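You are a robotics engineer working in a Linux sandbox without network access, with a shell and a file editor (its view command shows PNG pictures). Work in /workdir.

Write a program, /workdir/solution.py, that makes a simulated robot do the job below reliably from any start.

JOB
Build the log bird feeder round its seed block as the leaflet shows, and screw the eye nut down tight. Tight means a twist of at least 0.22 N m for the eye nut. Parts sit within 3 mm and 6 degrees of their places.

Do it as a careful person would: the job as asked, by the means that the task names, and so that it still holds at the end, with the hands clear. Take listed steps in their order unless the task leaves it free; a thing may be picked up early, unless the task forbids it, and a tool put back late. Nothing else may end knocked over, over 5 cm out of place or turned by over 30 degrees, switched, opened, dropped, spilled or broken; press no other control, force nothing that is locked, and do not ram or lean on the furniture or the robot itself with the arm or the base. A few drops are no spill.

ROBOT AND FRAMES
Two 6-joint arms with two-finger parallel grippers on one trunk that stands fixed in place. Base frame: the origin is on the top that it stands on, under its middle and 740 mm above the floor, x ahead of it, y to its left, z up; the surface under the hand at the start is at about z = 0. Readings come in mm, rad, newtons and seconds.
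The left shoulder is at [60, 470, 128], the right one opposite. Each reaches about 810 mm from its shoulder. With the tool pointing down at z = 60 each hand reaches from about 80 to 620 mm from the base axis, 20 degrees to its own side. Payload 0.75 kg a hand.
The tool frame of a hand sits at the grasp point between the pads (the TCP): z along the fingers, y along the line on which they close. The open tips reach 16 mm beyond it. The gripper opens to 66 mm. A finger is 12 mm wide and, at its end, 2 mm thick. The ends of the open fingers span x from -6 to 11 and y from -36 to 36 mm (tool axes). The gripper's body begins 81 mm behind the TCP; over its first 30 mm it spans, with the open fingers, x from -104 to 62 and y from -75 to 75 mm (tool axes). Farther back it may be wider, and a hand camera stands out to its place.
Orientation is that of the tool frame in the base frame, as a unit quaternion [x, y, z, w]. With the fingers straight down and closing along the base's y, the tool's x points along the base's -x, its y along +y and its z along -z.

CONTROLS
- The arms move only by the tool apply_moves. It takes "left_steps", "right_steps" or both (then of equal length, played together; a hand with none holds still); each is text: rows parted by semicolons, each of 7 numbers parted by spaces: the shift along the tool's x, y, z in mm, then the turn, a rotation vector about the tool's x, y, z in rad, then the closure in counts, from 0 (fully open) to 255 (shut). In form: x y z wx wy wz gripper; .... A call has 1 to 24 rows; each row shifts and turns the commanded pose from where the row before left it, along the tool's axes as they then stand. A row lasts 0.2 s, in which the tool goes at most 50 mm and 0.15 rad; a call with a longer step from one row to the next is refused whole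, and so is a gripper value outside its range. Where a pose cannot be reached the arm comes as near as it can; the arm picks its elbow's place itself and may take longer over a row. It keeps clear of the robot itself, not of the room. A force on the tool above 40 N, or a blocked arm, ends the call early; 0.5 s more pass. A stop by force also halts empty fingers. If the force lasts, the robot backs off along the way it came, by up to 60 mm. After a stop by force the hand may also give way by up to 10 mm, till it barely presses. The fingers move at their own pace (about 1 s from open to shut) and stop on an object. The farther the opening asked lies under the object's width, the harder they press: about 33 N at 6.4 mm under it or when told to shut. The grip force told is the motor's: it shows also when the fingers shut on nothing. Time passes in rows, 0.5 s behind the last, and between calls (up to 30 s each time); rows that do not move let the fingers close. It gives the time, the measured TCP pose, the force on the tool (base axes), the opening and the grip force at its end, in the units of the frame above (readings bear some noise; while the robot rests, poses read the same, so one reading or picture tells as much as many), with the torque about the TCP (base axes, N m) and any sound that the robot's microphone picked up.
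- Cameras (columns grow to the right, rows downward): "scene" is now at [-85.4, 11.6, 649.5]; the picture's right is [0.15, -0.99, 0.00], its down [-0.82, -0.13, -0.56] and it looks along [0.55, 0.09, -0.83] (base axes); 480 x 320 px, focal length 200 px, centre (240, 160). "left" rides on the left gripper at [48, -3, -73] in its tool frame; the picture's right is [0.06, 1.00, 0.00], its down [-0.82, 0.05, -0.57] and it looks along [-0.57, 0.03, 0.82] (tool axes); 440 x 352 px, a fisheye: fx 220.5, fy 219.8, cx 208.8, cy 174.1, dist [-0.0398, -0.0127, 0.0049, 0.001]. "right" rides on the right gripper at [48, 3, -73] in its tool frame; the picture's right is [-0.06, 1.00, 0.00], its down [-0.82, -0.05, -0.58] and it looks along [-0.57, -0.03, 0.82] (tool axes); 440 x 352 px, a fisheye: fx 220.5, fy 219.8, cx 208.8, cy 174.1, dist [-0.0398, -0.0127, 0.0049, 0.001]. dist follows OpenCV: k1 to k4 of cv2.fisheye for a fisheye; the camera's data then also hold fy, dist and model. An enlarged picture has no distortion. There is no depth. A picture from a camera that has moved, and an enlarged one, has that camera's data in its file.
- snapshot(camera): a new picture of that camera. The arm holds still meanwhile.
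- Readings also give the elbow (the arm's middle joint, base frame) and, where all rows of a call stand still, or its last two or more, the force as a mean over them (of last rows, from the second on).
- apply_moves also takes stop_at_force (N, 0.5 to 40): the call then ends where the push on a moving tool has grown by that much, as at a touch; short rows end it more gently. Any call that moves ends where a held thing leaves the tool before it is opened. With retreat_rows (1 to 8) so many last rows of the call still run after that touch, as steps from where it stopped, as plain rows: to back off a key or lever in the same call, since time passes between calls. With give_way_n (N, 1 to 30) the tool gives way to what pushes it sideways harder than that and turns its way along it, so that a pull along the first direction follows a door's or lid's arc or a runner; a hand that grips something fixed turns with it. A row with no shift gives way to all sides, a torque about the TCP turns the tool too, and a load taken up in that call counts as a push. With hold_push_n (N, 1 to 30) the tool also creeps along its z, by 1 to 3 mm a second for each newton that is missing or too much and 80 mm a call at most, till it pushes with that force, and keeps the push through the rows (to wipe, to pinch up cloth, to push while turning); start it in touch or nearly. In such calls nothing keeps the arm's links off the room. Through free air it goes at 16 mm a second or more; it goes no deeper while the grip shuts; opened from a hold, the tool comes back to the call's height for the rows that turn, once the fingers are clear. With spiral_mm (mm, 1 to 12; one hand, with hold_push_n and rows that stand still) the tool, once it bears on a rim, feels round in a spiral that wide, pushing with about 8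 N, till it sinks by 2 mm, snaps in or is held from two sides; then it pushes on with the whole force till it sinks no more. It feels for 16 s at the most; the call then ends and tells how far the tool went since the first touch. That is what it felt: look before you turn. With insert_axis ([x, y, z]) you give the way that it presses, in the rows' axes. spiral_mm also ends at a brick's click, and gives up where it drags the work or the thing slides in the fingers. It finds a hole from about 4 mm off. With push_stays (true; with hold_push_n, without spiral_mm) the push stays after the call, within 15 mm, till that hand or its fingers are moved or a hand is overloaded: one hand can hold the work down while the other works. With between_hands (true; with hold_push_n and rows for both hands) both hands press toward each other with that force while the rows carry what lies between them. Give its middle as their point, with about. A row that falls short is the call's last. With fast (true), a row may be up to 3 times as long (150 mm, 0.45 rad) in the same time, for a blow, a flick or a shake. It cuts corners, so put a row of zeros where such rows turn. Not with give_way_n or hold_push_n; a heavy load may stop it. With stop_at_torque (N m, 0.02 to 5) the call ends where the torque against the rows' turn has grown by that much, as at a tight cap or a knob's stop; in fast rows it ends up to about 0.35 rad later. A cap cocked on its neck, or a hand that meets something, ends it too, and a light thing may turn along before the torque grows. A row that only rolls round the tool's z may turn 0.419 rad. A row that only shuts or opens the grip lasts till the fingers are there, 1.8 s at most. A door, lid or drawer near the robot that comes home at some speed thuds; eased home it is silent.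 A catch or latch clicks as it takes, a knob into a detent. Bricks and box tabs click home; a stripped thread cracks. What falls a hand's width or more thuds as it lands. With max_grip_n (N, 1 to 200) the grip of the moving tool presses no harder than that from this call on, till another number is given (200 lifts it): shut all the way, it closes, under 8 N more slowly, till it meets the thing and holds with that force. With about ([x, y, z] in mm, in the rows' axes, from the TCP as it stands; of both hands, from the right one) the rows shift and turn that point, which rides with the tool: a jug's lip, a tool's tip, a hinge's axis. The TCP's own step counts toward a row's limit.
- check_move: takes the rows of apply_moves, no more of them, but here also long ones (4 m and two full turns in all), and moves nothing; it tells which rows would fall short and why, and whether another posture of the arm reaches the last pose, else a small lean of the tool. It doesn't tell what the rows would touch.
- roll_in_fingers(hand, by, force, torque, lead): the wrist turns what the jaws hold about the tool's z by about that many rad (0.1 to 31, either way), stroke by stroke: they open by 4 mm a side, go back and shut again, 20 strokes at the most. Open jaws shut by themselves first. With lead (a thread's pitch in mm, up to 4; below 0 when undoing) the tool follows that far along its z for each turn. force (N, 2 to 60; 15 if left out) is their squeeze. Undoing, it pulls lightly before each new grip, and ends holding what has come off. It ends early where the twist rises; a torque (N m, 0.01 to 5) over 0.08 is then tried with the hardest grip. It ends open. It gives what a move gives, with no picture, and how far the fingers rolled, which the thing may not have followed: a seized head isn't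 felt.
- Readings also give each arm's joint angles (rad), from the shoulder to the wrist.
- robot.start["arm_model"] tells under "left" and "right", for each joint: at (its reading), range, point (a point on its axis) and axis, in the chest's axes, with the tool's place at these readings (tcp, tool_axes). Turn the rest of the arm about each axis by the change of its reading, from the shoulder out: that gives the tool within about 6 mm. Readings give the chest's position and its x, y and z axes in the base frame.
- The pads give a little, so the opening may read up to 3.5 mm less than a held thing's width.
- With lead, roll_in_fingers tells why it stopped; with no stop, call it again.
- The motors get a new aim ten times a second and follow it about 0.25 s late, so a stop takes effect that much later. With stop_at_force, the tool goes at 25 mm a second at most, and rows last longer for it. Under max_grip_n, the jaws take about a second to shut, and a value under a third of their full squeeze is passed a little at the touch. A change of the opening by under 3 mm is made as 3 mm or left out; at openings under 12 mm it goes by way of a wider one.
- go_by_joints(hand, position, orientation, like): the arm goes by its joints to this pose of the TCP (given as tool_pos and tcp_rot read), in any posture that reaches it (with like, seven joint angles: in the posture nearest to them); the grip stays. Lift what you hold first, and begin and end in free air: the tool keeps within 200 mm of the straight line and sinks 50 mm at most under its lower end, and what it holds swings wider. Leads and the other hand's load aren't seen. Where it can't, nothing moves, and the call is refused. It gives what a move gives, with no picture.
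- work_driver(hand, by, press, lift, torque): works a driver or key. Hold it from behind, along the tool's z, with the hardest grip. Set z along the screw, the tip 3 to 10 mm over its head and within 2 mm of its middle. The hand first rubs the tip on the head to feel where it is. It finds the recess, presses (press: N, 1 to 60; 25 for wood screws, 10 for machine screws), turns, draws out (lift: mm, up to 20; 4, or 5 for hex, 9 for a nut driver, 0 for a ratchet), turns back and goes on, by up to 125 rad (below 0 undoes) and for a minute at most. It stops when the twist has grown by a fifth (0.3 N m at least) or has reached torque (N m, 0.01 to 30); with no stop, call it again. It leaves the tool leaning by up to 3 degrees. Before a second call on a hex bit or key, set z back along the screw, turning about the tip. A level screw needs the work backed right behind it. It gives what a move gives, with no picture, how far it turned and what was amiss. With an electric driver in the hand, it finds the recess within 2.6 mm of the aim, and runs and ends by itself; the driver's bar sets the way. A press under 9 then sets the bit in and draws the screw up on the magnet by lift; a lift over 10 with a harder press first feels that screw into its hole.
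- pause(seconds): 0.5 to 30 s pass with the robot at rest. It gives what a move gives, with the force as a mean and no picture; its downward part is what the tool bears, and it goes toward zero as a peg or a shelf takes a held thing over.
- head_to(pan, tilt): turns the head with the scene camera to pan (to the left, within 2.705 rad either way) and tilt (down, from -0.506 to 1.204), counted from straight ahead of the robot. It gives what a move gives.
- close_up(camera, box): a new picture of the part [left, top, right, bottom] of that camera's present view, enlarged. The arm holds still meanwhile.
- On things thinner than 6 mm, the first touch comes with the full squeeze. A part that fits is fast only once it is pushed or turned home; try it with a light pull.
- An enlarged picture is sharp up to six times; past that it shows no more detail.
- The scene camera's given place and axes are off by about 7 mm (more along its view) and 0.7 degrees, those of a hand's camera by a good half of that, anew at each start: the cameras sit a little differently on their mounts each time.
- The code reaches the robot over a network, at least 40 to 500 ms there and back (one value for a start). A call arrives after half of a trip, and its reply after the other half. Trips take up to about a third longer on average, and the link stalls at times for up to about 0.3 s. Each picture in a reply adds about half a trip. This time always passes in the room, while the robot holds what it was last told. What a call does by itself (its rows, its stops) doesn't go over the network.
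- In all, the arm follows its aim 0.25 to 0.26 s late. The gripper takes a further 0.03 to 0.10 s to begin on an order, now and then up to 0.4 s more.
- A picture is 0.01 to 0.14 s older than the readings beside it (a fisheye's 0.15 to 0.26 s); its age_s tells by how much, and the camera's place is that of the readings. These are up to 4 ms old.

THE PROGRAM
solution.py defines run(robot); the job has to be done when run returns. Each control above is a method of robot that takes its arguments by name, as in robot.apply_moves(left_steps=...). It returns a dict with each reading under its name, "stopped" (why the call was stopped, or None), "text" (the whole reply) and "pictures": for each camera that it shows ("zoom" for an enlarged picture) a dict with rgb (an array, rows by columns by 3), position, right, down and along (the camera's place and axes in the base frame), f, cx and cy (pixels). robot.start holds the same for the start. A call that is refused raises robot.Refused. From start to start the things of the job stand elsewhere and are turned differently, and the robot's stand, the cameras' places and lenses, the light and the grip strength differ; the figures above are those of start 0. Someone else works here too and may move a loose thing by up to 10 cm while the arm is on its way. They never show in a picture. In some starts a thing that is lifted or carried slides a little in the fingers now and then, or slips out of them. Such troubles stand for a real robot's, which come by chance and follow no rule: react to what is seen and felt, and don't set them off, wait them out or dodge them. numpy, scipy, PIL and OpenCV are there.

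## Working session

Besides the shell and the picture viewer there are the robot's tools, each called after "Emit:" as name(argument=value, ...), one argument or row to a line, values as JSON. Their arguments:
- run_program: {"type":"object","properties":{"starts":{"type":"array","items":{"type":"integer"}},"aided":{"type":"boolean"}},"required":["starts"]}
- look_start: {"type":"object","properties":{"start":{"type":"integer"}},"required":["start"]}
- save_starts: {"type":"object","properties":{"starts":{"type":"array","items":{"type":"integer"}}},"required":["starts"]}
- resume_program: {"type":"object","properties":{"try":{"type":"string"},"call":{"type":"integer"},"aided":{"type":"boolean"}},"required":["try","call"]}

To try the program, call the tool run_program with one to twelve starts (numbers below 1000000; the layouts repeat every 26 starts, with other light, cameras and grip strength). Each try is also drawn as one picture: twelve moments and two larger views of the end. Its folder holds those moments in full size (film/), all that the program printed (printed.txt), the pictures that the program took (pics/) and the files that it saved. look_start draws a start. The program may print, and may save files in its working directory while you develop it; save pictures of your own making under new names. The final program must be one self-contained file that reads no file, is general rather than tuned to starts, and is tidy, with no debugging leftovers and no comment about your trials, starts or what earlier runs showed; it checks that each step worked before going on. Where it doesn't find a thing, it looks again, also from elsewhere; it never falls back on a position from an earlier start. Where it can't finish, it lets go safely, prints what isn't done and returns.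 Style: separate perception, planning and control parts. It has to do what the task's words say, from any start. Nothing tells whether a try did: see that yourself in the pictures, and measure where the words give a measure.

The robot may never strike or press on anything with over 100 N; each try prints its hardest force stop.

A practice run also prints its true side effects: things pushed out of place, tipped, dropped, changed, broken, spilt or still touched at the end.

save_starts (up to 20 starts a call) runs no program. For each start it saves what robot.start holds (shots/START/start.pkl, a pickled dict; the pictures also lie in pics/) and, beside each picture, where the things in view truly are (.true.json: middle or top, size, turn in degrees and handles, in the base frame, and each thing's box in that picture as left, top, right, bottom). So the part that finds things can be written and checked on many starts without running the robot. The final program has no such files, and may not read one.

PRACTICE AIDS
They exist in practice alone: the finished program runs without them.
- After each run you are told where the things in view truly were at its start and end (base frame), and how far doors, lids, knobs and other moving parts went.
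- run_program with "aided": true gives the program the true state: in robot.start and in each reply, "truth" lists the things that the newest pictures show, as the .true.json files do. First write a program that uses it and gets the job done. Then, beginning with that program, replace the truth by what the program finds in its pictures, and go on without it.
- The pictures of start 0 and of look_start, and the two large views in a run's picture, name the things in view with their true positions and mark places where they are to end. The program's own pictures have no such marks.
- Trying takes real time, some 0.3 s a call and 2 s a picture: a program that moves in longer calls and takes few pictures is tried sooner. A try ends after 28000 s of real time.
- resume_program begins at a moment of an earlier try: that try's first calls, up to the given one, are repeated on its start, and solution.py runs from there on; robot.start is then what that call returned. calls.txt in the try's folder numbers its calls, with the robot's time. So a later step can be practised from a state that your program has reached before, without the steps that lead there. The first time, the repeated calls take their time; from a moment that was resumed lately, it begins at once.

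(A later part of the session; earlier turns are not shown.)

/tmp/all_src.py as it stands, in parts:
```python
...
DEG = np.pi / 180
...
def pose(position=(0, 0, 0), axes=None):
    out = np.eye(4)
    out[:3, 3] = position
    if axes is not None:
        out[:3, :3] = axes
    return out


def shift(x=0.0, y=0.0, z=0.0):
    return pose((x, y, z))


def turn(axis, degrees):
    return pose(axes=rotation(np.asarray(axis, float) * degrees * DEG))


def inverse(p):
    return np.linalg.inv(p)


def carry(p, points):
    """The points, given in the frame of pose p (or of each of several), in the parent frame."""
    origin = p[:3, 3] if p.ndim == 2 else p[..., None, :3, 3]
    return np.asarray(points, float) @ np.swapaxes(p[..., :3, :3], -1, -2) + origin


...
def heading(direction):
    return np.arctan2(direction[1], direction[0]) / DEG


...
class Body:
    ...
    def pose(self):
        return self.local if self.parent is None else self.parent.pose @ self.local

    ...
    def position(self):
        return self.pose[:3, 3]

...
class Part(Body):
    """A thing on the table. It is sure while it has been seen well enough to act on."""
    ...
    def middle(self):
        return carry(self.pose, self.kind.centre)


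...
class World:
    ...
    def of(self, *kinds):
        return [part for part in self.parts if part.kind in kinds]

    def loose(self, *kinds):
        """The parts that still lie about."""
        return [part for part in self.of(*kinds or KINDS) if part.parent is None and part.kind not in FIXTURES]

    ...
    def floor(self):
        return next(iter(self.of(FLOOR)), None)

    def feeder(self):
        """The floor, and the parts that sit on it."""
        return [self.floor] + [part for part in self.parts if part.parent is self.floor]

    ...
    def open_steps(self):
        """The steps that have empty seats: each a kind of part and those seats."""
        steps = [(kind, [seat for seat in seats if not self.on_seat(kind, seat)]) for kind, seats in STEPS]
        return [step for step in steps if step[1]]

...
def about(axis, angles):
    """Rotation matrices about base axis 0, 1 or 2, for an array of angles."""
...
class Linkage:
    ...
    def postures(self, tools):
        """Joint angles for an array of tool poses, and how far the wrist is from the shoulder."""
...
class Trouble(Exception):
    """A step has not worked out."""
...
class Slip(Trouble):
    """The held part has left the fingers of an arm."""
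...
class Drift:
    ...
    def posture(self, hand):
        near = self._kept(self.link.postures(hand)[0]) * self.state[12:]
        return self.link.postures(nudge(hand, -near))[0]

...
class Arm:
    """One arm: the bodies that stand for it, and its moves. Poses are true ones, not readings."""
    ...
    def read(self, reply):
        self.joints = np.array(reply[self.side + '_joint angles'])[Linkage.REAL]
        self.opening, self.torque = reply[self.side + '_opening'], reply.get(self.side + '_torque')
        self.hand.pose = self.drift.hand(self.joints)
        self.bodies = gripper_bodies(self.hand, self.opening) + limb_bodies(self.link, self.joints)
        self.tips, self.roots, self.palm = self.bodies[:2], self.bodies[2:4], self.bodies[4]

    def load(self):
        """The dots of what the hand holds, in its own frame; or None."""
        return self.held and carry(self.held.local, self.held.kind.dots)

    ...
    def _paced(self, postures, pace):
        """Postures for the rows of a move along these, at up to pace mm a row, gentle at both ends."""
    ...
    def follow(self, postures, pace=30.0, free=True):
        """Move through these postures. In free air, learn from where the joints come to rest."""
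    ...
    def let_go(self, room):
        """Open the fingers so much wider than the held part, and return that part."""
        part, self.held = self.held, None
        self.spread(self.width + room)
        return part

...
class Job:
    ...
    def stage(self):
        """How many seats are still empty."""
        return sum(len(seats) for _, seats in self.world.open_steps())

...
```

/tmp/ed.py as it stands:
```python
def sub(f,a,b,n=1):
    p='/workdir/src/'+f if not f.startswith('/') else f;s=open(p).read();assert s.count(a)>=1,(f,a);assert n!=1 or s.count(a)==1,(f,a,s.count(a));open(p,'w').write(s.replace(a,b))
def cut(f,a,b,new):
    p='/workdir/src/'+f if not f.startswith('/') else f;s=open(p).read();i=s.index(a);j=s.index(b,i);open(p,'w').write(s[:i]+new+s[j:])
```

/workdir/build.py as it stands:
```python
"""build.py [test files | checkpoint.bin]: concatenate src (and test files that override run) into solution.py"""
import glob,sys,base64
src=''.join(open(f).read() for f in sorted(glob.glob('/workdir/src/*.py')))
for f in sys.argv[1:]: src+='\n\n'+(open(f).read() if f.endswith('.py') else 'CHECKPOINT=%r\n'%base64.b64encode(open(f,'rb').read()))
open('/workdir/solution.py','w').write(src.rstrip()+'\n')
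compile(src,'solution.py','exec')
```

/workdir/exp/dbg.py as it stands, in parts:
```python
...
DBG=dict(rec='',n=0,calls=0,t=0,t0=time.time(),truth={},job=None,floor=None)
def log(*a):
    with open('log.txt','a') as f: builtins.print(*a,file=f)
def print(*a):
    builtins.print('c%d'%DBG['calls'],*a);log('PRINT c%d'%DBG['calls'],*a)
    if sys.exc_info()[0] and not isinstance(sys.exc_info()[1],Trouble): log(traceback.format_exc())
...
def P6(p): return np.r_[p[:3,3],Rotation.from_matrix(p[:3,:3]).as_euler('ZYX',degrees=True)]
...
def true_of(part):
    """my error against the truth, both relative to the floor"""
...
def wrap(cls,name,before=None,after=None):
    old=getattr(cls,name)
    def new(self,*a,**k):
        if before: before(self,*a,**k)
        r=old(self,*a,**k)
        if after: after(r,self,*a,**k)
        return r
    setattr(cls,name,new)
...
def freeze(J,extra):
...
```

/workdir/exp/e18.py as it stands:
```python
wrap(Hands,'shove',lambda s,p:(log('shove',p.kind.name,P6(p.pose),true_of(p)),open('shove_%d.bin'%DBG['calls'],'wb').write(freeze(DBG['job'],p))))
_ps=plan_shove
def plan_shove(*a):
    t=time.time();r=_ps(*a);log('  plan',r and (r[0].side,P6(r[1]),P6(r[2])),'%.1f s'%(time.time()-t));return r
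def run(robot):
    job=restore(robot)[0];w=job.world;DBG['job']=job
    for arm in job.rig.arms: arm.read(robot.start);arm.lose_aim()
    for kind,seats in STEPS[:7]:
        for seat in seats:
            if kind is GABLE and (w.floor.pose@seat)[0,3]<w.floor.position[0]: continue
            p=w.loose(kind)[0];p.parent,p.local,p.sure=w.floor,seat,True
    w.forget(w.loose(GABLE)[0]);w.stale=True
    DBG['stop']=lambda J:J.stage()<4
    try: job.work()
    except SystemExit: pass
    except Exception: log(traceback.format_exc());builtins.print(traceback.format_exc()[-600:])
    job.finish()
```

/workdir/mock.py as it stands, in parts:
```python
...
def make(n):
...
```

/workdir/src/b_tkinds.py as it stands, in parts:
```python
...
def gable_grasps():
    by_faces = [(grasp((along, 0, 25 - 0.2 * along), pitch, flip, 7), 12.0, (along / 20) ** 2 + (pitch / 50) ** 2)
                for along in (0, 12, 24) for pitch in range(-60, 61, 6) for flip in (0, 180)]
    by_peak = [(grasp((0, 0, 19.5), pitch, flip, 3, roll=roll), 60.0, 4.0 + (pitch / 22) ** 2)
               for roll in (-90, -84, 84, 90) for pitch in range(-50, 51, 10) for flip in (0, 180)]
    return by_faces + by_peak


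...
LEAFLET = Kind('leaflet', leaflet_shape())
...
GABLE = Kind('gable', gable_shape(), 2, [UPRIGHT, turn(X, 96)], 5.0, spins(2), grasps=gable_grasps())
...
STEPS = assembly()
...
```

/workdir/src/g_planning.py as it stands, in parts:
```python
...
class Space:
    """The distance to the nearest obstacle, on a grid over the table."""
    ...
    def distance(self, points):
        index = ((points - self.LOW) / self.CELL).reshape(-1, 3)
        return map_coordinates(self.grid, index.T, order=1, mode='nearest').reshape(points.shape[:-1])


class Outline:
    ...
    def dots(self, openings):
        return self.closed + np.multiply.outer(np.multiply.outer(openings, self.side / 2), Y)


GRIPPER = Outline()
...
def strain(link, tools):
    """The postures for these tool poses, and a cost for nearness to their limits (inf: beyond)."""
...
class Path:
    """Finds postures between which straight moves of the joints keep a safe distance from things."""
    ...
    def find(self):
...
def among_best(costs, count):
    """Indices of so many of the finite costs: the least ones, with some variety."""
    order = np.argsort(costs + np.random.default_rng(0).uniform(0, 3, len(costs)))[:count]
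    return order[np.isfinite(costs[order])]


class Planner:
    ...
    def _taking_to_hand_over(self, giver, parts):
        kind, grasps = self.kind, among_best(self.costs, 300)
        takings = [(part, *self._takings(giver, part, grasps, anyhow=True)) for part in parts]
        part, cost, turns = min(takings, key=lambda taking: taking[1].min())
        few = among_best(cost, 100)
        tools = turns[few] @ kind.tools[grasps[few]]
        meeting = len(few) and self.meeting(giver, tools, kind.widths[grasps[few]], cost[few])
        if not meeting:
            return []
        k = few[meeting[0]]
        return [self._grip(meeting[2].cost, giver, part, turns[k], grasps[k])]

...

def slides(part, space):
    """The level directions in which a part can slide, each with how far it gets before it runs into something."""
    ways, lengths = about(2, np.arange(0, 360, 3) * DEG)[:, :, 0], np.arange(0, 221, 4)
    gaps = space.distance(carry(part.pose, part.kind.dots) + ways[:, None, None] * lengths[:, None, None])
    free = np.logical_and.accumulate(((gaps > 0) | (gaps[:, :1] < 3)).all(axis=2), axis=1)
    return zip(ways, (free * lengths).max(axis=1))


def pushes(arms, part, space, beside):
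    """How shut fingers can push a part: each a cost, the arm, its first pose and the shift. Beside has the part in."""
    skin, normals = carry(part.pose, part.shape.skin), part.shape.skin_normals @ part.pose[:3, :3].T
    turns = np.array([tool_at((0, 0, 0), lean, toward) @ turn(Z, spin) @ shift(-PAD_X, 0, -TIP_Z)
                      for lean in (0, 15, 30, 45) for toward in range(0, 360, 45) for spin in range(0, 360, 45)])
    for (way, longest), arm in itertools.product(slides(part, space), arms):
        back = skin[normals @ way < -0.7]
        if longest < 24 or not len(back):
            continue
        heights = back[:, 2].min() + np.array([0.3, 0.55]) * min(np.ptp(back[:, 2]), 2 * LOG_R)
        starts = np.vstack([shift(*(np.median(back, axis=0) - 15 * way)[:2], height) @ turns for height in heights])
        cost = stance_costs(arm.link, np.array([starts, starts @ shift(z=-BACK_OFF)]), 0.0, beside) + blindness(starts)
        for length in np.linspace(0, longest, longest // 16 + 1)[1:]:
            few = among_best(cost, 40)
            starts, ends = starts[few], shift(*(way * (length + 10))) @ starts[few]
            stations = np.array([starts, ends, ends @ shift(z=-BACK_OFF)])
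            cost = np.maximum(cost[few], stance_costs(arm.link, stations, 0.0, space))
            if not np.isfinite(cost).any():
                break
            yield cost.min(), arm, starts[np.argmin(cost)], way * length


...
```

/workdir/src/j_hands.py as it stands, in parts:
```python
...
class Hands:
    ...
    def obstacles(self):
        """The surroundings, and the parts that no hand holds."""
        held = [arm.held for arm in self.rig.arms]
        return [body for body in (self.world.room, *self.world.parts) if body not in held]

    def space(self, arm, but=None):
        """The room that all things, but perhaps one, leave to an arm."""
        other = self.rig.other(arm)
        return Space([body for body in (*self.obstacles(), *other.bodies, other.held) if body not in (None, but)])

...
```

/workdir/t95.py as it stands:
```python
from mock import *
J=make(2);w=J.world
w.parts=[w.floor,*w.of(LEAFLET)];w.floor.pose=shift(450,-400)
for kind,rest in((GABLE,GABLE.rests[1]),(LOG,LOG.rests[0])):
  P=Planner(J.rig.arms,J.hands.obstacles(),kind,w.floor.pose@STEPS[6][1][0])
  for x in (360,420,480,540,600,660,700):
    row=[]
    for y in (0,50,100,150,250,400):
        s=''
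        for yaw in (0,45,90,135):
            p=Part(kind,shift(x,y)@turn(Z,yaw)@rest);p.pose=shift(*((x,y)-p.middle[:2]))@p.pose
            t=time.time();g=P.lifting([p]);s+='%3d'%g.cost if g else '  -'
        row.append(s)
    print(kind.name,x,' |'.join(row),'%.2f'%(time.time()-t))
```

```bash
cd /workdir && cat > t96.py <<'EOF'
from mock import *
J=make(2);w=J.world
w.parts=[w.floor,*w.of(LEAFLET)];w.floor.pose=shift(450,-400)
kind=GABLE;p=Part(kind,shift(560,60)@GABLE.rests[1]);sp=Space(J.hands.obstacles());arm=J.rig.arms[0]
for t,wd,c in zip(kind.tools,kind.widths,kind.costs):
  for al in kind.alike:
    T=p.pose@al@t
    if wd<50 or T[2,2]>0: continue
    q,s=strain(arm.link,np.array([T,shift(z=25)@T]));g=sp.distance(carry(T,GRIPPER.dots(66.)))-GRIPPER.margins
    if T[0,2]>0.2 and T[2,0]>0: print(T[:3,2],s,arm.link.postures(T)[1].round(),q[0],'gap %.1f'%g.min(),GRIPPER.dots(66.)[g.argmin()])
EOF
python3 t96.py
```

```text
[ 0.77  0.07 -0.64] [0.04 0.  ] 556.0 [ 0.92  0.94  1.02 -0.98  0.9  -1.74] gap -15.7 [-108.   24.  -95.]
[ 0.64  0.08 -0.76] [0.43 0.39] 575.0 [ 0.89  0.99  0.84 -0.7   1.02 -2.  ] gap 0.2 [-1.7 33.  16. ]
[ 0.5   0.09 -0.86] [3.76  inf] 598.0 [ 0.85  1.11  0.52 -0.48  1.26 -2.23] gap 0.6 [-1.7 33.  16. ]
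[ 0.34  0.1  -0.93] [inf inf] 624.0 [ 0.82  1.25  0.2  -0.32  1.53 -2.36] gap 1.2 [-1.7 33.  16. ]
[ 0.77  0.13 -0.63] [0.28 0.1 ] 567.0 [ 0.94  0.99  0.92 -0.97  1.01 -1.84] gap -15.7 [-108.   24.  -95.]
[ 0.64  0.16 -0.75] [2.03 1.93] 588.0 [ 0.91  1.07  0.68 -0.72  1.16 -2.09] gap -3.1 [-1.7 33.  16. ]
[ 0.5   0.18 -0.85] [inf inf] 612.0 [ 0.87  1.28  0.2  -0.53  1.47 -2.32] gap -2.7 [-1.7 33.  16. ]
[ 0.34  0.2  -0.92] [inf inf] 638.0 [ 0.84  1.25  0.2  -0.4   1.6  -2.37] gap -2.1 [-1.7 33.  16. ]
[ 0.34  0.2  -0.92] [inf inf] 638.0 [ 0.84  1.25  0.2  -0.4   1.6  -2.37] gap -2.1 [-1.7 33.  16. ]
[ 0.5   0.18 -0.85] [inf inf] 612.0 [ 0.87  1.28  0.2  -0.53  1.47 -2.32] gap -2.7 [-1.7 33.  16. ]
[ 0.64  0.16 -0.75] [2.03 1.93] 588.0 [ 0.91  1.07  0.68 -0.72  1.16 -2.09] gap -3.1 [-1.7 33.  16. ]
[ 0.77  0.13 -0.63] [0.28 0.1 ] 567.0 [ 0.94  0.99  0.92 -0.97  1.01 -1.84] gap -15.7 [-108.   24.  -95.]
[ 0.34  0.1  -0.93] [inf inf] 624.0 [ 0.82  1.25  0.2  -0.32  1.53 -2.36] gap 1.2 [-1.7 33.  16. ]
[ 0.5   0.09 -0.86] [3.76  inf] 598.0 [ 0.85  1.11  0.52 -0.48  1.26 -2.23] gap 0.6 [-1.7 33.  16. ]
[ 0.64  0.08 -0.76] [0.43 0.39] 575.0 [ 0.89  0.99  0.84 -0.7   1.02 -2.  ] gap 0.2 [-1.7 33.  16. ]
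[ 0.77  0.07 -0.64] [0.04 0.  ] 556.0 [ 0.92  0.94  1.02 -0.98  0.9  -1.74] gap -15.7 [-108.   24.  -95.]
```

```bash
cd /workdir && cat > /tmp/e.py <<'EOF'
exec(open('/tmp/ed.py').read())
sub('b_tkinds.py','for roll in (-90, -84, 84, 90) for pitch in range(-50, 51, 10) for flip in (0, 180)]','for roll in (-96, -90, -82, 82, 90, 96) for pitch in range(-50, 51, 10) for flip in (0, 180)]')
EOF
python3 /tmp/e.py; awk 'length>120' src/*.py; python3 t95.py | head -7
export OMP_NUM_THREADS=1 OPENBLAS_NUM_THREADS=1; (timeout 500 python3 t94.py 2 3 8 > /tmp/a.txt 2>&1 & timeout 500 python3 t94.py 7 9 12 > /tmp/b.txt 2>&1; wait); cat /tmp/a.txt /tmp/b.txt | sed 's/\[no hand can t\]/-/g' | cut -c1-220 | grep -v "^[0-9]* [45]"
```

```text
gable 360   4  4  4  4 |  4  4  4  4 |  4  4  4  4 |  4  4  4  4 |  4  4  4  4 |  4  4  4  4 0.02
gable 420   5  4  4  4 |  4  4  4  4 |  4  4  4  4 |  4  4  4  4 |  4  4  4  4 |  4  4  4  4 0.02
gable 480   7  5  6  5 |  4  7  4  4 |  4  4  4  4 |  4  4  4  4 |  4  4  4  4 |  4  4  4  4 0.02
gable 540   9  7 10  7 |  6  9  7  5 |  5 14  5  5 |  4  5  4  4 |  4  4  4  4 |  4  4  4  4 0.02
gable 600   - 10  - 10 |  9 14  -  8 |  7  - 10  7 |  5  -  7  5 |  4  5  5  4 |  4  4  4  4 0.01
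gable 660   -  -  -  - |  -  -  - 12 | 11  -  -  8 |  8  -  -  7 |  5 12  -  6 |  5  5  -  5 0.01
gable 700   -  -  -  - |  -  -  -  - |  -  -  - 14 | 12  -  - 10 |  7  -  -  8 |  6  8  -  6 0.01
2 0 OK - shove(38,-2;1s) - shove(-140,38;3s) - Hgab | 9
2 1 OK - shove(-32,2;1s) - shove(28,1;3s) - shove(-26,-4;2s) - shove(30,0;3s) - shove(-38,6;2s) - shove(25,-7;3s) - shove(-42,4;2s) - shove(-50,3;1s) - Hgab | 25
2 2 OK - shove(33,7;1s) - shove(-40,13;3s) - Hgab | 8
2 3 FAIL - PUT - shove(0,0;0s) - shove(0,0;0s) - shove(0,0;0s) - shove(0,0;0s) - shove(0,0;0s) - shove(0,0;0s) - shove(0,0;0s) - shove(0,0;0s) - | 8
3 0 OK - shove(-28,1;1s) - shove(26,1;3s) - shove(34,4;3s) - shove(179,-9;1s) - Hgab | 13
3 1 FAIL - shove(-32,0;1s) - shove(34,5;3s) - shove(-38,-2;3s) - shove(38,2;3s) - shove(-38,0;3s) - shove(58,-6;3s) - shove(-42,4;3s) - shove(32,-3;3s) - shove(-37,8;3s) - | 31
3 2 OK - shove(-28,20;1s) - Hgab | 4
3 3 OK - shove(145,8;1s) - Hgab | 4
8 0 OK - shove(34,5;1s) - PUT - shove(-46,-0;2s) - shove(38,2;2s) - shove(26,52;2s) - Hgab | 15
8 1 OK - shove(34,4;1s) - PUT - shove(-163,163;4s) - Hgab | 10
8 2 OK - shove(-36,21;2s) - Hgab | 6
8 3 OK - PUT - shove(27,1;2s) - shove(56,25;2s) - shove(35,26;3s) - Hgab | 13
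7 0 OK Hgab | 2
7 1 OK - shove(177,19;2s) - shove(26,-6;3s) - shove(23,13;8s) - Hgab | 17
7 2 OK - shove(140,38;2s) - Hgab | 6
7 3 OK - PUT - shove(120,46;3s) - Hgab | 8
9 0 OK Hgab | 3
9 1 OK - shove(161,17;3s) - Hgab | 7
9 2 OK - shove(94,61;3s) - Hgab | 7
9 3 OK - shove(79,64;3s) - Hgab | 7
12 0 OK Hgab | 2
12 1 OK - shove(-119,25;1s) - Hgab | 4
12 2 OK - shove(-102,39;2s) - Hgab | 5
12 3 OK - PUT - shove(59,38;2s) - Hgab | 6
```

```bash
cd /workdir && cat > t97.py <<'EOF'
from mock import *
for n,case in((3,1),(2,1),(2,0),(2,3)):
    J=make(n);w=J.world;kind=GABLE
    for k,seats in STEPS:
        for seat in seats:
            if J.stage()>4: p=w.loose(k)[0];p.parent,p.local,p.sure=w.floor,seat,True
    p=w.loose(kind)[0];F=w.floor.pose;F=F@turn(Z,-90*round(heading(F[:3,0])/90))
    p.pose=F@[shift(0,110,11)@turn(X,66),shift(10,112,18)@turn(X,88),shift(0,72,25)@turn(X,-96),shift(25,100,20)@turn(Z,25)@turn(X,90)][case]
    while max(-b.shape.distance(carry(inverse(b.pose)@p.pose,p.shape.skin)).min() for b in w.feeder())>0.5: p.pose=shift(*(F[:3,1]*0.5+0.1*Z))@p.pose
    ob=[b for b in J.hands.obstacles() if b is not p];sp=Space(ob)
    print(n,case,p.position,'pen',sp.distance(carry(p.pose,p.shape.skin)).min(),'free',[(round(heading(a)),l) for a,l in slides(p,sp) if l>=24][:30])
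    best={}
    for c,arm,st,sl in pushes(J.rig.arms,p,sp,Space([*ob,p])):
        k=(round(heading(sl)),arm.side[0]);best[k]=(round(np.linalg.norm(sl)),round(c))
    print(best)
EOF
python3 t97.py | sed 's/np.int64//g' | cut -c1-700
```

```text
3 1 [435.   175.31  18.65] pen -1.6722478 free [(174, (32)), (177, (44)), (180, (44)), (-177, (44)), (-174, (36)), (-171, (24))]
{(174, 'l'): (32, 1), (177, 'l'): (44, 1), (180, 'l'): (44, 0), (-177, 'l'): (44, 0), (-174, 'l'): (36, 0), (-171, 'l'): (24, 0)}
2 1 [460.99 126.08  18.65] pen -1.6871566 free [(171, (28)), (174, (44)), (177, (44)), (180, (44)), (-177, (44)), (-174, (28))]
{(171, 'l'): (28, 3), (174, 'l'): (44, 3), (177, 'l'): (44, 3), (180, 'l'): (44, 2), (-177, 'l'): (44, 1), (-174, 'l'): (28, 1)}
2 0 [450.84 121.93  11.15] pen -1.4534843 free [(177, (36)), (180, (28)), (-6, (28)), (-3, (28))]
{(180, 'l'): (28, 4), (-6, 'l'): (28, 0), (-3, 'l'): (28, 1)}
2 3 [476.05 127.56  23.45] pen -2.0444238 free []
{}
```

```bash
cd /workdir && cat > /tmp/e.py <<'EOF'
exec(open('/tmp/ed.py').read())
cut('g_planning.py','def slides(part, space):','def pushes(','''def slides(part, space):
    """The level directions in which a part can slide, each with how far it gets before more than grazing something."""
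    ways, lengths = about(2, np.arange(0, 360, 4) * DEG)[:, :, 0], np.arange(0, 221, 4)
    core = carry(part.pose, (part.shape.skin - 3 * part.shape.skin_normals)[:300])
    gaps = space.distance(core + ways[:, None, None] * lengths[:, None, None])
    free = np.logical_and.accumulate(((gaps > 0) | (gaps[:, :1] < 2)).all(axis=2), axis=1)
    return zip(ways, (free * lengths).max(axis=1))


''')
sub('g_planning.py','few = among_best(cost, 40)','few = among_best(cost, 100)')
EOF
python3 /tmp/e.py; awk 'length>120' src/*.py; python3 t97.py | sed 's/np.int64//g' | cut -c1-400
export OMP_NUM_THREADS=1 OPENBLAS_NUM_THREADS=1; (timeout 500 python3 t94.py 2 3 8 > /tmp/a.txt 2>&1 & timeout 500 python3 t94.py 7 9 12 > /tmp/b.txt 2>&1; wait); cat /tmp/a.txt /tmp/b.txt | sed 's/\[no hand can t\]/-/g' | cut -c1-220 | grep -v "^[0-9]* [5]"
```

```text
3 1 [435.   175.31  18.65] pen -1.6722478 free [(0, (28)), (4, (24)), (180, (36)), (-176, (36)), (-172, (36)), (-168, (32)), (-164, (28)), (-160, (28)), (-156, (24)), (-152, (24)), (-148, (24)), (-144, (24)), (-140, (24)), (-136, (24)), (-132, (24))]
{(0, 'l'): (28, 0), (4, 'l'): (24, 1), (180, 'l'): (36, 0), (-176, 'l'): (36, 0), (-172, 'l'): (36, 0), (-168, 'l'): (32, 0), (-164, 'l'): (28, 0), (-160, 'l'): (28, 0), (-156, 'l'): (24, 0), (-152, 'l'): (24, 0), (-148, 'l'): (24, 0), (-144, 'l'): (24, 0), (-140, 'l'): (24, 0), (-136, 'l'): (24, 0), (-132, 'l'): (24, 0)}
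2 1 [460.99 126.08  18.65] pen -1.6871566 free [(-176, (36)), (-172, (36)), (-168, (32)), (-164, (28)), (-160, (24)), (-156, (24)), (-152, (24)), (-148, (24)), (-144, (24)), (-140, (24)), (-136, (24)), (-132, (24))]
{(-176, 'l'): (36, 0), (-172, 'l'): (36, 0), (-168, 'l'): (32, 0), (-164, 'l'): (28, 0), (-160, 'l'): (24, 0), (-156, 'l'): (24, 0), (-152, 'l'): (24, 0), (-148, 'l'): (24, 0), (-144, 'l'): (24, 0), (-140, 'l'): (24, 0), (-136, 'l'): (24, 0), (-132, 'l'): (24, 0)}
2 0 [450.84 121.93  11.15] pen -1.4534843 free [(0, (40)), (172, (24)), (176, (36)), (180, (32)), (-176, (32)), (-172, (24)), (-20, (24)), (-16, (32)), (-12, (36)), (-8, (32)), (-4, (36))]
{(0, 'l'): (40, 2), (180, 'l'): (32, 4), (-176, 'l'): (32, 4), (-172, 'l'): (24, 4), (-20, 'l'): (24, 0), (-16, 'l'): (32, 0), (-12, 'l'): (36, 0), (-8, 'l'): (32, 0), (-4, 'l'): (36, 1)}
2 3 [476.05 127.56  23.45] pen -2.0444238 free [(84, (28)), (88, (28)), (92, (28)), (96, (28)), (100, (24))]
{}
2 0 OK - shove(25,-7;2s) - shove(-45,13;3s) - shove(-80,6;2s) - Hgab | 11
2 1 OK - shove(-28,-4;2s) - shove(45,10;3s) - shove(-133,38;4s) - Hgab | 13
2 2 OK - shove(38,32;2s) - Hgab | 5
2 3 FAIL - PUT - shove(0,0;0s) - shove(0,0;0s) - shove(0,0;0s) - shove(0,0;0s) - shove(0,0;0s) - shove(0,0;0s) - shove(0,0;0s) - shove(0,0;0s) - | 8
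2 4 OK - PUT - PUT - shove(60,43;3s) - Hlog | 11
3 0 OK - shove(-26,0;2s) - shove(40,12;4s) - shove(172,125;5s) - Hgab | 16
3 1 OK - shove(-28,-2;2s) - shove(-61,13;1s) - Hgab | 7
3 2 OK - shove(196,0;2s) - Hgab | 4
3 3 OK - shove(93,20;1s) - Hgab | 4
3 4 OK - PUT - shove(159,34;2s) - Hlog | 9
8 0 OK - shove(26,-4;1s) - shove(-133,19;1s) - Hgab | 6
8 1 OK - shove(-30,-16;1s) - shove(32,27;3s) - PUT - shove(-186,135;5s) - Hgab | 13
8 2 OK - shove(-69,37;1s) - Hgab | 4
8 3 OK - PUT - shove(37,10;4s) - shove(54,29;2s) - Hgab | 11
8 4 OK - PUT - PUT - PUT - Hlog | 8
7 0 OK Hgab | 2
7 1 OK - shove(-101,14;2s) - Hgab | 6
7 2 OK - shove(-51,42;2s) - Hgab | 6
7 3 OK - PUT - shove(94,50;2s) - Hgab | 6
7 4 OK - PUT - shove(-74,39;2s) - Hlog | 9
9 0 OK Hgab | 2
9 1 OK - shove(151,32;2s) - Hgab | 5
9 2 OK - shove(95,59;2s) - Hgab | 5
9 3 OK - shove(63,46;2s) - Hgab | 6
9 4 OK - PUT - Hlog | 6
12 0 OK Hgab | 3
12 1 OK - shove(-125,9;2s) - Hgab | 5
12 2 OK - shove(-121,44;2s) - Hgab | 5
12 3 OK - PUT - shove(80,50;2s) - Hgab | 6
12 4 OK - PUT - Hlog | 6
```

```bash
cd /workdir && tail -3 runs/050_start236/calls.txt; python3 build.py exp/dbg.py exp/e18.py runs/051_start236/cp_begin.bin; ls -la solution.py
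```

```text
661 1077.6 s snapshot
662 1077.7 s close_up
663 1082.9 s apply_moves
-rw-r--r-- 1 agent agent 225575 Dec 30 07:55 solution.py
```

Emit:
resume_program(
  try="050_start236",
  call=663,
  aided=true,
)

```text
start 236: the program ran to its end; ended at 1288 s after 124 calls; force stops 0; side effects: none; picture: runs/052_start236/film.png
truly, at the start (base frame, mm): feeder floor middle [447.0, 12.0, 103.0], turned 88.0 degrees; notched log middle [598.0, -336.0, 26.0], turned 90.0 degrees; notched log middle [598.0, -184.0, 26.0], turned 90.0 degrees; notched log middle [554.0, -336.0, 26.0], turned 90.0 degrees; notched log middle [554.0, -184.0, 26.0], turned 90.0 degrees; notched log middle [510.0, -336.0, 26.0], turned 90.0 degrees; notched log middle [510.0, -184.0, 26.0], turned 90.0 degrees; notched log middle [466.0, -336.0, 26.0], turned 90.0 degrees; notched log middle [466.0, -184.0, 26.0], turned 90.0 degrees; notched log middle [422.0, -336.0, 26.0], turned 90.0 degrees; notched log middle [422.0, -184.0, 26.0], turned 90.0 degrees; seed block middle [700.0, 167.0, 26.0], turned -83.0 degrees; gable middle [458.0, 149.0, 46.0], turned 177.0 degrees; gable middle [461.0, 193.0, 46.0], turned 177.0 degrees; feeder roof middle [412.0, 348.0, 47.0], turned 87.0 degrees; copper collar middle [598.0, 251.0, 16.0], turned 87.0 degrees
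truly, at the end (base frame, mm): feeder floor middle [448.0, 11.0, 103.0], turned 88.0 degrees; notched log middle [446.0, -35.0, 99.0], turned -2.0 degrees; notched log middle [449.0, 55.0, 99.0], turned 178.0 degrees; notched log middle [450.0, 56.0, 67.0], turned 179.0 degrees; notched log middle [403.0, 11.0, 83.0], turned 88.0 degrees; notched log middle [493.0, 9.0, 83.0], turned 88.0 degrees; notched log middle [403.0, 12.0, 51.0], turned 89.0 degrees; notched log middle [447.0, -34.0, 67.0], turned 179.0 degrees; notched log middle [450.0, 56.0, 35.0], turned 179.0 degrees; notched log middle [446.0, -34.0, 35.0], turned 178.0 degrees; notched log middle [494.0, 10.0, 51.0], turned 88.0 degrees; seed block middle [447.0, 12.0, 53.0], turned 83.0 degrees; gable middle [403.0, 13.0, 134.0], turned 88.0 degrees; gable middle [492.0, 10.0, 134.0], turned 88.0 degrees; feeder roof middle [412.0, 349.0, 47.0], turned 87.0 degrees; copper collar middle [598.0, 252.0, 16.0], turned 87.0 degrees
c43 Trouble: no hand can take the gable
c67 Trouble: no hand can take the gable
c86 Trouble: no hand can take the gable
c105 Trouble: there is no room for the left hand
c156 Not done. Still to be put in place: 1 x roof, 1 x collar, 1 x eye nut; then the eye nut has to be tightened.
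```

```bash
cd /workdir; grep -v "misfit\|dip " runs/052_start236/log.txt | cut -c1-190 | head -70; ls runs/052_start236 | tr '\n' ' ' | cut -c1-600
```

```text
CP 32 stage 4 try 1 t 52 real 1097
survey c 32
rack[501,-259,0,-180,0,0] | loor[438,12,0,-91,0,0] | flet[282,33,0,11,0,0] | roof[400,351,85,-3,0,-1] | tray[500,280,0,-3,0,0] | llar?[588,255,11,-136,0,0] |  nut?[600,395,36,179,6,-122] | a
explore gable [433.  101.2  26.9] left [ 422.5  152.5   84.9  101.    29.1 -178.9]
  L3 c43 l share 0.66/6443 0.91/1182 hand [-1.9 -1.7  0.7 -0.1 -0.1 -0.7] tgt [ 6.4  4.2 -6.1 -2.7  0.4 -2.1] fl [-0.2  1.3 -0.1] Terr [0.6 2.4 1.6] yaw -2 tilt 80/80  slide 0.00
  -> [(array([440.2, 124.7,  18.3,  -4.8,   1.7,  80. ]), np.True_)]
PRINT c43 Trouble: no hand can take the gable
CP 43 stage 4 try 2 t 1092 real 1110
survey c 44
rack[501,-259,0,-180,0,0] | loor[438,12,0,-91,0,0] | flet[282,33,0,11,0,0] | roof[400,351,85,-3,0,-1] | tray[500,280,0,-3,0,0] | llar?[588,255,11,-136,0,0] |  nut?[600,395,36,179,6,-122] | a
check gable
  L4 c53 l share 0.65/3506 0.62/466 hand [-0.8  0.9 -0.6 -0.3 -0.1  0.2] tgt [-0.3  1.5  1.2  0.3 -0.3 -0.3] fl [-0.3  0.7  0. ] Terr [1.  1.  1.7] yaw -0 tilt 0/0  BEST [ 0.1  0.2  0.2  0.1
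    judged gable True 0.62 0.45 [-0.7  0.1  1.1  0.2  0.3 -0.3] SEAT Terr [1.  0.4 0.5] yaw 0 tilt 0/0
explore gable [438.7 105.6  21.7] left [449.5 154.3  89.5  80.1  30.2 179.7]
  L5 c58 l share 0.64/6519 0.87/1261 hand [-0.6  0.2 -0.2  0.1 -0.1 -0.2] tgt [-0.7 -1.1 -1.3 -1.  -2.3  2.3] fl [-0.3  0.1 -0.2] Terr [0.5 1.5 0.7] yaw 0 tilt 79/80  slide 0.01
  -> [(array([439.4, 123.7,  17. ,  -2.5,  -0.7,  79.1]), np.True_)]
make room gable
shove gable [439.4 123.7  17.   -2.5  -0.7  79.1] Terr [0.5 1.5 0.7] yaw 0 tilt 79/80
  plan ('left', array([ 524.6,  128. ,   33. ,  180. ,    0. , -150. ]), array([ 491.4,  135.1,   33. ,  180. ,    0. , -150. ])) 1.5 s
  L6 c61 l share 0.61/1629 hand [ 0.1  0.4  0.1 -0.3 -0.2 -0. ] fl [-0.1  0.1 -0.1]  
PRINT c67 Trouble: no hand can take the gable
CP 67 stage 4 try 3 t 1139 real 1159
survey c 68
rack[501,-259,0,-180,0,0] | loor[438,12,0,-91,0,0] | flet[282,33,0,11,0,0] | roof[400,351,85,-3,0,-1] | tray[500,280,0,-3,0,0] | llar?[588,255,11,-136,0,0] |  nut?[600,395,36,179,6,-122] | a
explore gable [409.1 104.2  26.1] left [ 403.   135.4   96.9   99.9   14.2 -179.8]
  L7 c78 l share 0.59/6272 0.93/713 hand [-0.  -0.3  0.1  0.1  0.1  0.1] tgt [ 4.5  1.8 -5.1 -2.3 -0.1 -0.5] fl [-0.5  0.6 -0.1] Terr [0.5 1.7 0.6] yaw -1 tilt 60/60  slide 0.00
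  -> [(array([414.3, 123.3,  11.9,  -3.5,   0.8,  59.7]), np.True_)]
make room gable
shove gable [414.3 123.3  11.9  -3.5   0.8  59.7] Terr [0.5 1.7 0.6] yaw -1 tilt 60/60
  plan ('left', array([ 499.7,  129.8,   25.4,  180. ,    0. , -150. ]), array([ 419.5,  135.4,   25.4,  180. ,    0. , -150. ])) 1.3 s
  L8 c81 l share 0.52/1496 hand [-0.1 -0.  -0.5 -0.1  0.1  0. ] fl [ 0.3  0.3 -0.3]  
PRINT c86 Trouble: no hand can take the gable
CP 86 stage 4 try 4 t 1171 real 1201
survey c 87
rack[501,-259,0,-180,0,0] | loor[438,12,0,-91,0,0] | flet[282,33,0,11,0,0] | roof[400,351,85,-3,0,-1] | tray[500,280,0,-3,0,0] | llar?[588,255,11,-136,0,0] |  nut?[600,395,36,179,6,-122] | a
check gable
  L9 c96 l share 0.69/3418 0.72/446 hand [-0.3 -0.4  0.1 -0.1 -0.1  0.2] tgt [-0.4  0.6  0.6  0.1 -0.  -0.2] fl [-0.2  0.4 -0.2] Terr [0.9 0.7 1.1] yaw -1 tilt 0/0  BEST [ 0.  0.  0. -0. -0.
    judged gable True 0.72 0.23 [-0.3 -0.1  0.6 -0.   0.2 -0. ] SEAT Terr [1.  0.4 0.5] yaw -1 tilt 0/0
explore gable [342.5 103.3  20.6] left [ 318.3  123.8   99.   139.9   14.8 -179.8]
  L10 c101 l share 0.56/5877 0.86/947 hand [-0.   0.4 -0.1 -0.3 -0.  -0.1] tgt [ 0.5  1.9  2.4  7.   1.7 -0.8] fl [0.5 0.8 0.1] Terr [-0.5  0.7  0.7] yaw -1 tilt 71/63  slide 0.00
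  -> [(array([342.6, 122.6,  14.2,   0.6,   2.1,  70.5]), np.True_)]
take gable cost 12.9 left [342.6 122.6  14.2   0.6   2.1  70.5] [337.9 108.2  32.5   3.9  -7.3 160.4] w 60.0
  L11 c105 l share 0.69/1639 0.99/475 hand [-0.1  0.1 -0.   0.3 -0.   0.1] tgt [ 0.5 -0.3 -1.7 -6.8 -3.4  0.9] fl [-0.8 -0.1 -0.1] Terr [0.4 1.2 1.1] yaw -0 tilt 64/63  slide 0.00
PRINT c105 Trouble: there is no room for the left hand
CP 105 stage 4 try 5 t 1204 real 1234
survey c 107
rack[501,-259,0,-180,0,0] | loor[438,12,0,-91,0,0] | flet[282,33,0,11,0,0] | roof[400,351,85,-3,0,-1] | tray[500,280,0,-3,0,0] | llar?[588,255,11,-136,0,0] |  nut?[600,395,36,179,6,-122] | a
explore gable [343.3 104.8  21.2] left [ 319.2  124.5   94.6  140.5   14.4 -179.7]
  L12 c117 l share 0.56/5856 0.87/952 hand [ 0.1  0.1 -0.5 -0.2  0.  -0. ] tgt [-0.3  0.3  2.1  6.8  4.1 -1.1] fl [ 0.3  1.3 -0.2] Terr [-0.3  0.6  1.1] yaw -1 tilt 71/63  slide 0.00
  -> [(array([342.8, 122.6,  14.7,   0.4,   2.8,  70.5]), np.True_)]
take gable cost 13.2 left [342.8 122.6  14.7   0.4   2.8  70.5] [ 342.5  106.9   34.3 -175.5   16.8 -168. ] w 60.0
  L13 c120 l share 0.64/2061 0.99/430 hand [-0.  -0.1  0.5 -0.1  0.2 -0.1] tgt [ 0.4 -1.  -1.9 -5.7 -1.4  0.8] fl [ 0.2 -1.1  0.1] Terr [0.2 1.6 0.9] yaw -1 tilt 65/63  slide 0.00
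  L14 c122 l share 0.60/2128 0.99/442 hand [ 0.1 -0.1 -0.3 -0.1  0.  -0. ] tgt [-0.6  0.3  0.1 -1.2 -0.5 -0.1] fl [-0.   0.3  0.1] Terr [-0.3  2.   1.3] yaw -1 tilt 64/63  slide 0.00
  grip left 60.5 17.4
hand-over [364.1 -12.4 213.2 -32.6   2.1  27.5] cost 6.3 w 12.0
  L15 c128 l share 0.75/1400 0.94/531 hand [-0.3 -0.7 -0.1 -0.2  0.1 -0.1] held [-0.9 -1.3  1.2  2.1 -1.6 -0.3] fl [-0.5 -0.3 -0.1] Terr [-0.6  1.9  0.4] yaw 0 tilt 26/27  BEST [-0. -0. -0. 
  L16 c133 r share 0.71/3077 hand [-0.6  1.6  0.1  0.3 -0.3 -0.9] fl [-0.2 -0.4  0. ]   BEST [-0.  0. -0. -0. -0.  0.] 0.82 slide 0.00
  L17 c136 r share 0.72/2988 0.85/1133 hand [-0.8  0.7 -0.9  0.1 -0.1 -0. ] tgt [ 0.3  0.   0.4  0.3  0.1 -0.1] fl [-0.  -0.1  0. ] Terr [-0.1  1.9  0.7] yaw -0 tilt 27/27  BEST [-0.  0.  0.
  L18 c139 r share 0.73/2971 0.84/1143 hand [ 0.4 -0.3  0.  -0.  -0.  -0.1] tgt [-0.3  0.  -0.   0.  -0.   0. ] fl [-0.4  0.3  0. ] Terr [-0.   1.8  0.7] yaw -0 tilt 27/27  BEST [-0.  0. -0.
  grip right 10.9 18.8
  L19 c148 r share 0.68/2208 0.80/741 hand [-0.2 -1.  -1.4  0.1 -0.3 -0. ] held [ 1.6 -0.  -0.7 -0.2 -0.2 -0.2] fl [0.6 0.7 0. ] Terr [ 0.7 -0.3  0.9] yaw -0 tilt 1/1  BEST [-0. -0.  0. -0. 
  L20 c150 r share 0.69/2261 0.78/741 hand [-0.2 -0.3 -0.2  0.  -0.   0. ] held [ 0.1 -0.  -0.1  0.  -0.1  0. ] fl [-0.1 -0.3 -0.1] Terr [ 0.5 -0.1 -0. ] yaw -0 tilt 0/0  BEST [-0. -0.  0.  
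  L21 c155 r share 0.64/2314 0.66/490 hand [ 0.3 -0.1  0.2 -0.  -0.  -0. ] tgt [-0.4  0.2  0.6 -0.4  0.2  0.1] fl [-0.5  0.1 -0.2] Terr [ 0.2 -0.3  1.1] yaw 0 tilt 0/0  BEST [-0. -0. -0. -0.
    judged gable True 0.66 0.24 [-0.   0.1  0.6 -0.2 -0.4  0.3] SEAT Terr [ 0.  -0.4  0.5] yaw 0 tilt 0/0
CP 155 stage 3 try 1 t 1282 real 1342
PRINT c156 Not done. Still to be put in place: 1 x roof, 1 x collar, 1 x eye nut; then the eye nut has to be tightened.
L003_0.jpg L003_1.jpg L004_0.jpg L005_0.jpg L005_1.jpg L006_0.jpg L007_0.jpg L007_1.jpg L008_0.jpg L009_0.jpg L010_0.jpg L010_1.jpg L011_0.jpg L012_0.jpg L012_1.jpg L013_0.jpg L014_0.jpg L015_0.jpg L016_0.jpg L016_1.jpg L017_0.jpg L017_1.jpg L018_0.jpg L018_1.jpg L019_0.jpg L020_0.jpg L021_0.jpg S0038.jpg S0050.jpg S0074.jpg S0093.jpg S0113.jpg calls.txt cp_105.bin cp_155.bin cp_32.bin cp_43.bin cp_67.bin cp_86.bin explore_0041.bin explore_0056.bin explore_0076.bin explore_0099.bin explore_0115.bin film film.png log.txt look_003.bin look_004.bin look_005.bin look_006.bin look_007.bin look_008.
```

```bash
cd /workdir && cat > exp/e19.py <<'EOF'
# stress test: parts are let fall on the way
wrap(Hands,'shove',lambda s,p:(log('shove',p.kind.name,P6(p.pose),true_of(p)),open('shove_%d.bin'%DBG['calls'],'wb').write(freeze(DBG['job'],p))))
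_ps=plan_shove
def plan_shove(*a):
    t=time.time();r=_ps(*a);log('  plan',r and (r[0].side,P6(r[1]),P6(r[2])),'%.1f s'%(time.time()-t));return r
DROP=dict(plan=None,armed=False)
def armed(r,s,g):
    J=DBG['job']
    if DROP['plan'] is None:
        rng=DROP['rng']=np.random.default_rng(int(abs(J.world.floor.position[0])*1000)+DBG['calls'])
        DROP['plan']={5,4,*rng.choice(np.arange(6,16),3,replace=False).tolist()}|{k for k,p in((16,.5),(3,.6),(1,.7)) if rng.random()<p}
        if 'CHECKPOINT' in globals(): DROP['plan']={k for k in DROP['plan'] if k<J.stage()}
    DROP['armed']=J.stage() in DROP['plan'] and g.part.kind is J.world.open_steps()[0][0]
wrap(Hands,'take',after=armed)
_travel=Arm.travel
def travel(s,goal,space,pace=None):
    if not(s.held and DROP['armed']): return _travel(s,goal,space,pace)
    DROP['armed']=False;DROP['plan'].discard(DBG['job'].stage())
    corners=Path(s.link,s.joints,s.drift.posture(goal),s.opening,space,s.load()).find()
    if corners is None: raise Trouble('no free path')
    postures=s._paced(np.vstack([corners[0]]+[np.linspace(a,b,20)[1:] for a,b in zip(corners,corners[1:])]),5.0)
    s.follow(postures[:max(int(len(postures)*DROP['rng'].uniform(0.2,0.9)),1)],25.0)
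    part=s.held;print('DROP',part.kind.name,part.middle.round());s.let_go(16);s.held=part
    raise Slip(s)
Arm.travel=travel
DBG['stop']=lambda J:J.stage()==0
EOF
python3 build.py exp/dbg.py exp/e19.py; cp -r src src_053
```

```text
(no output)
```

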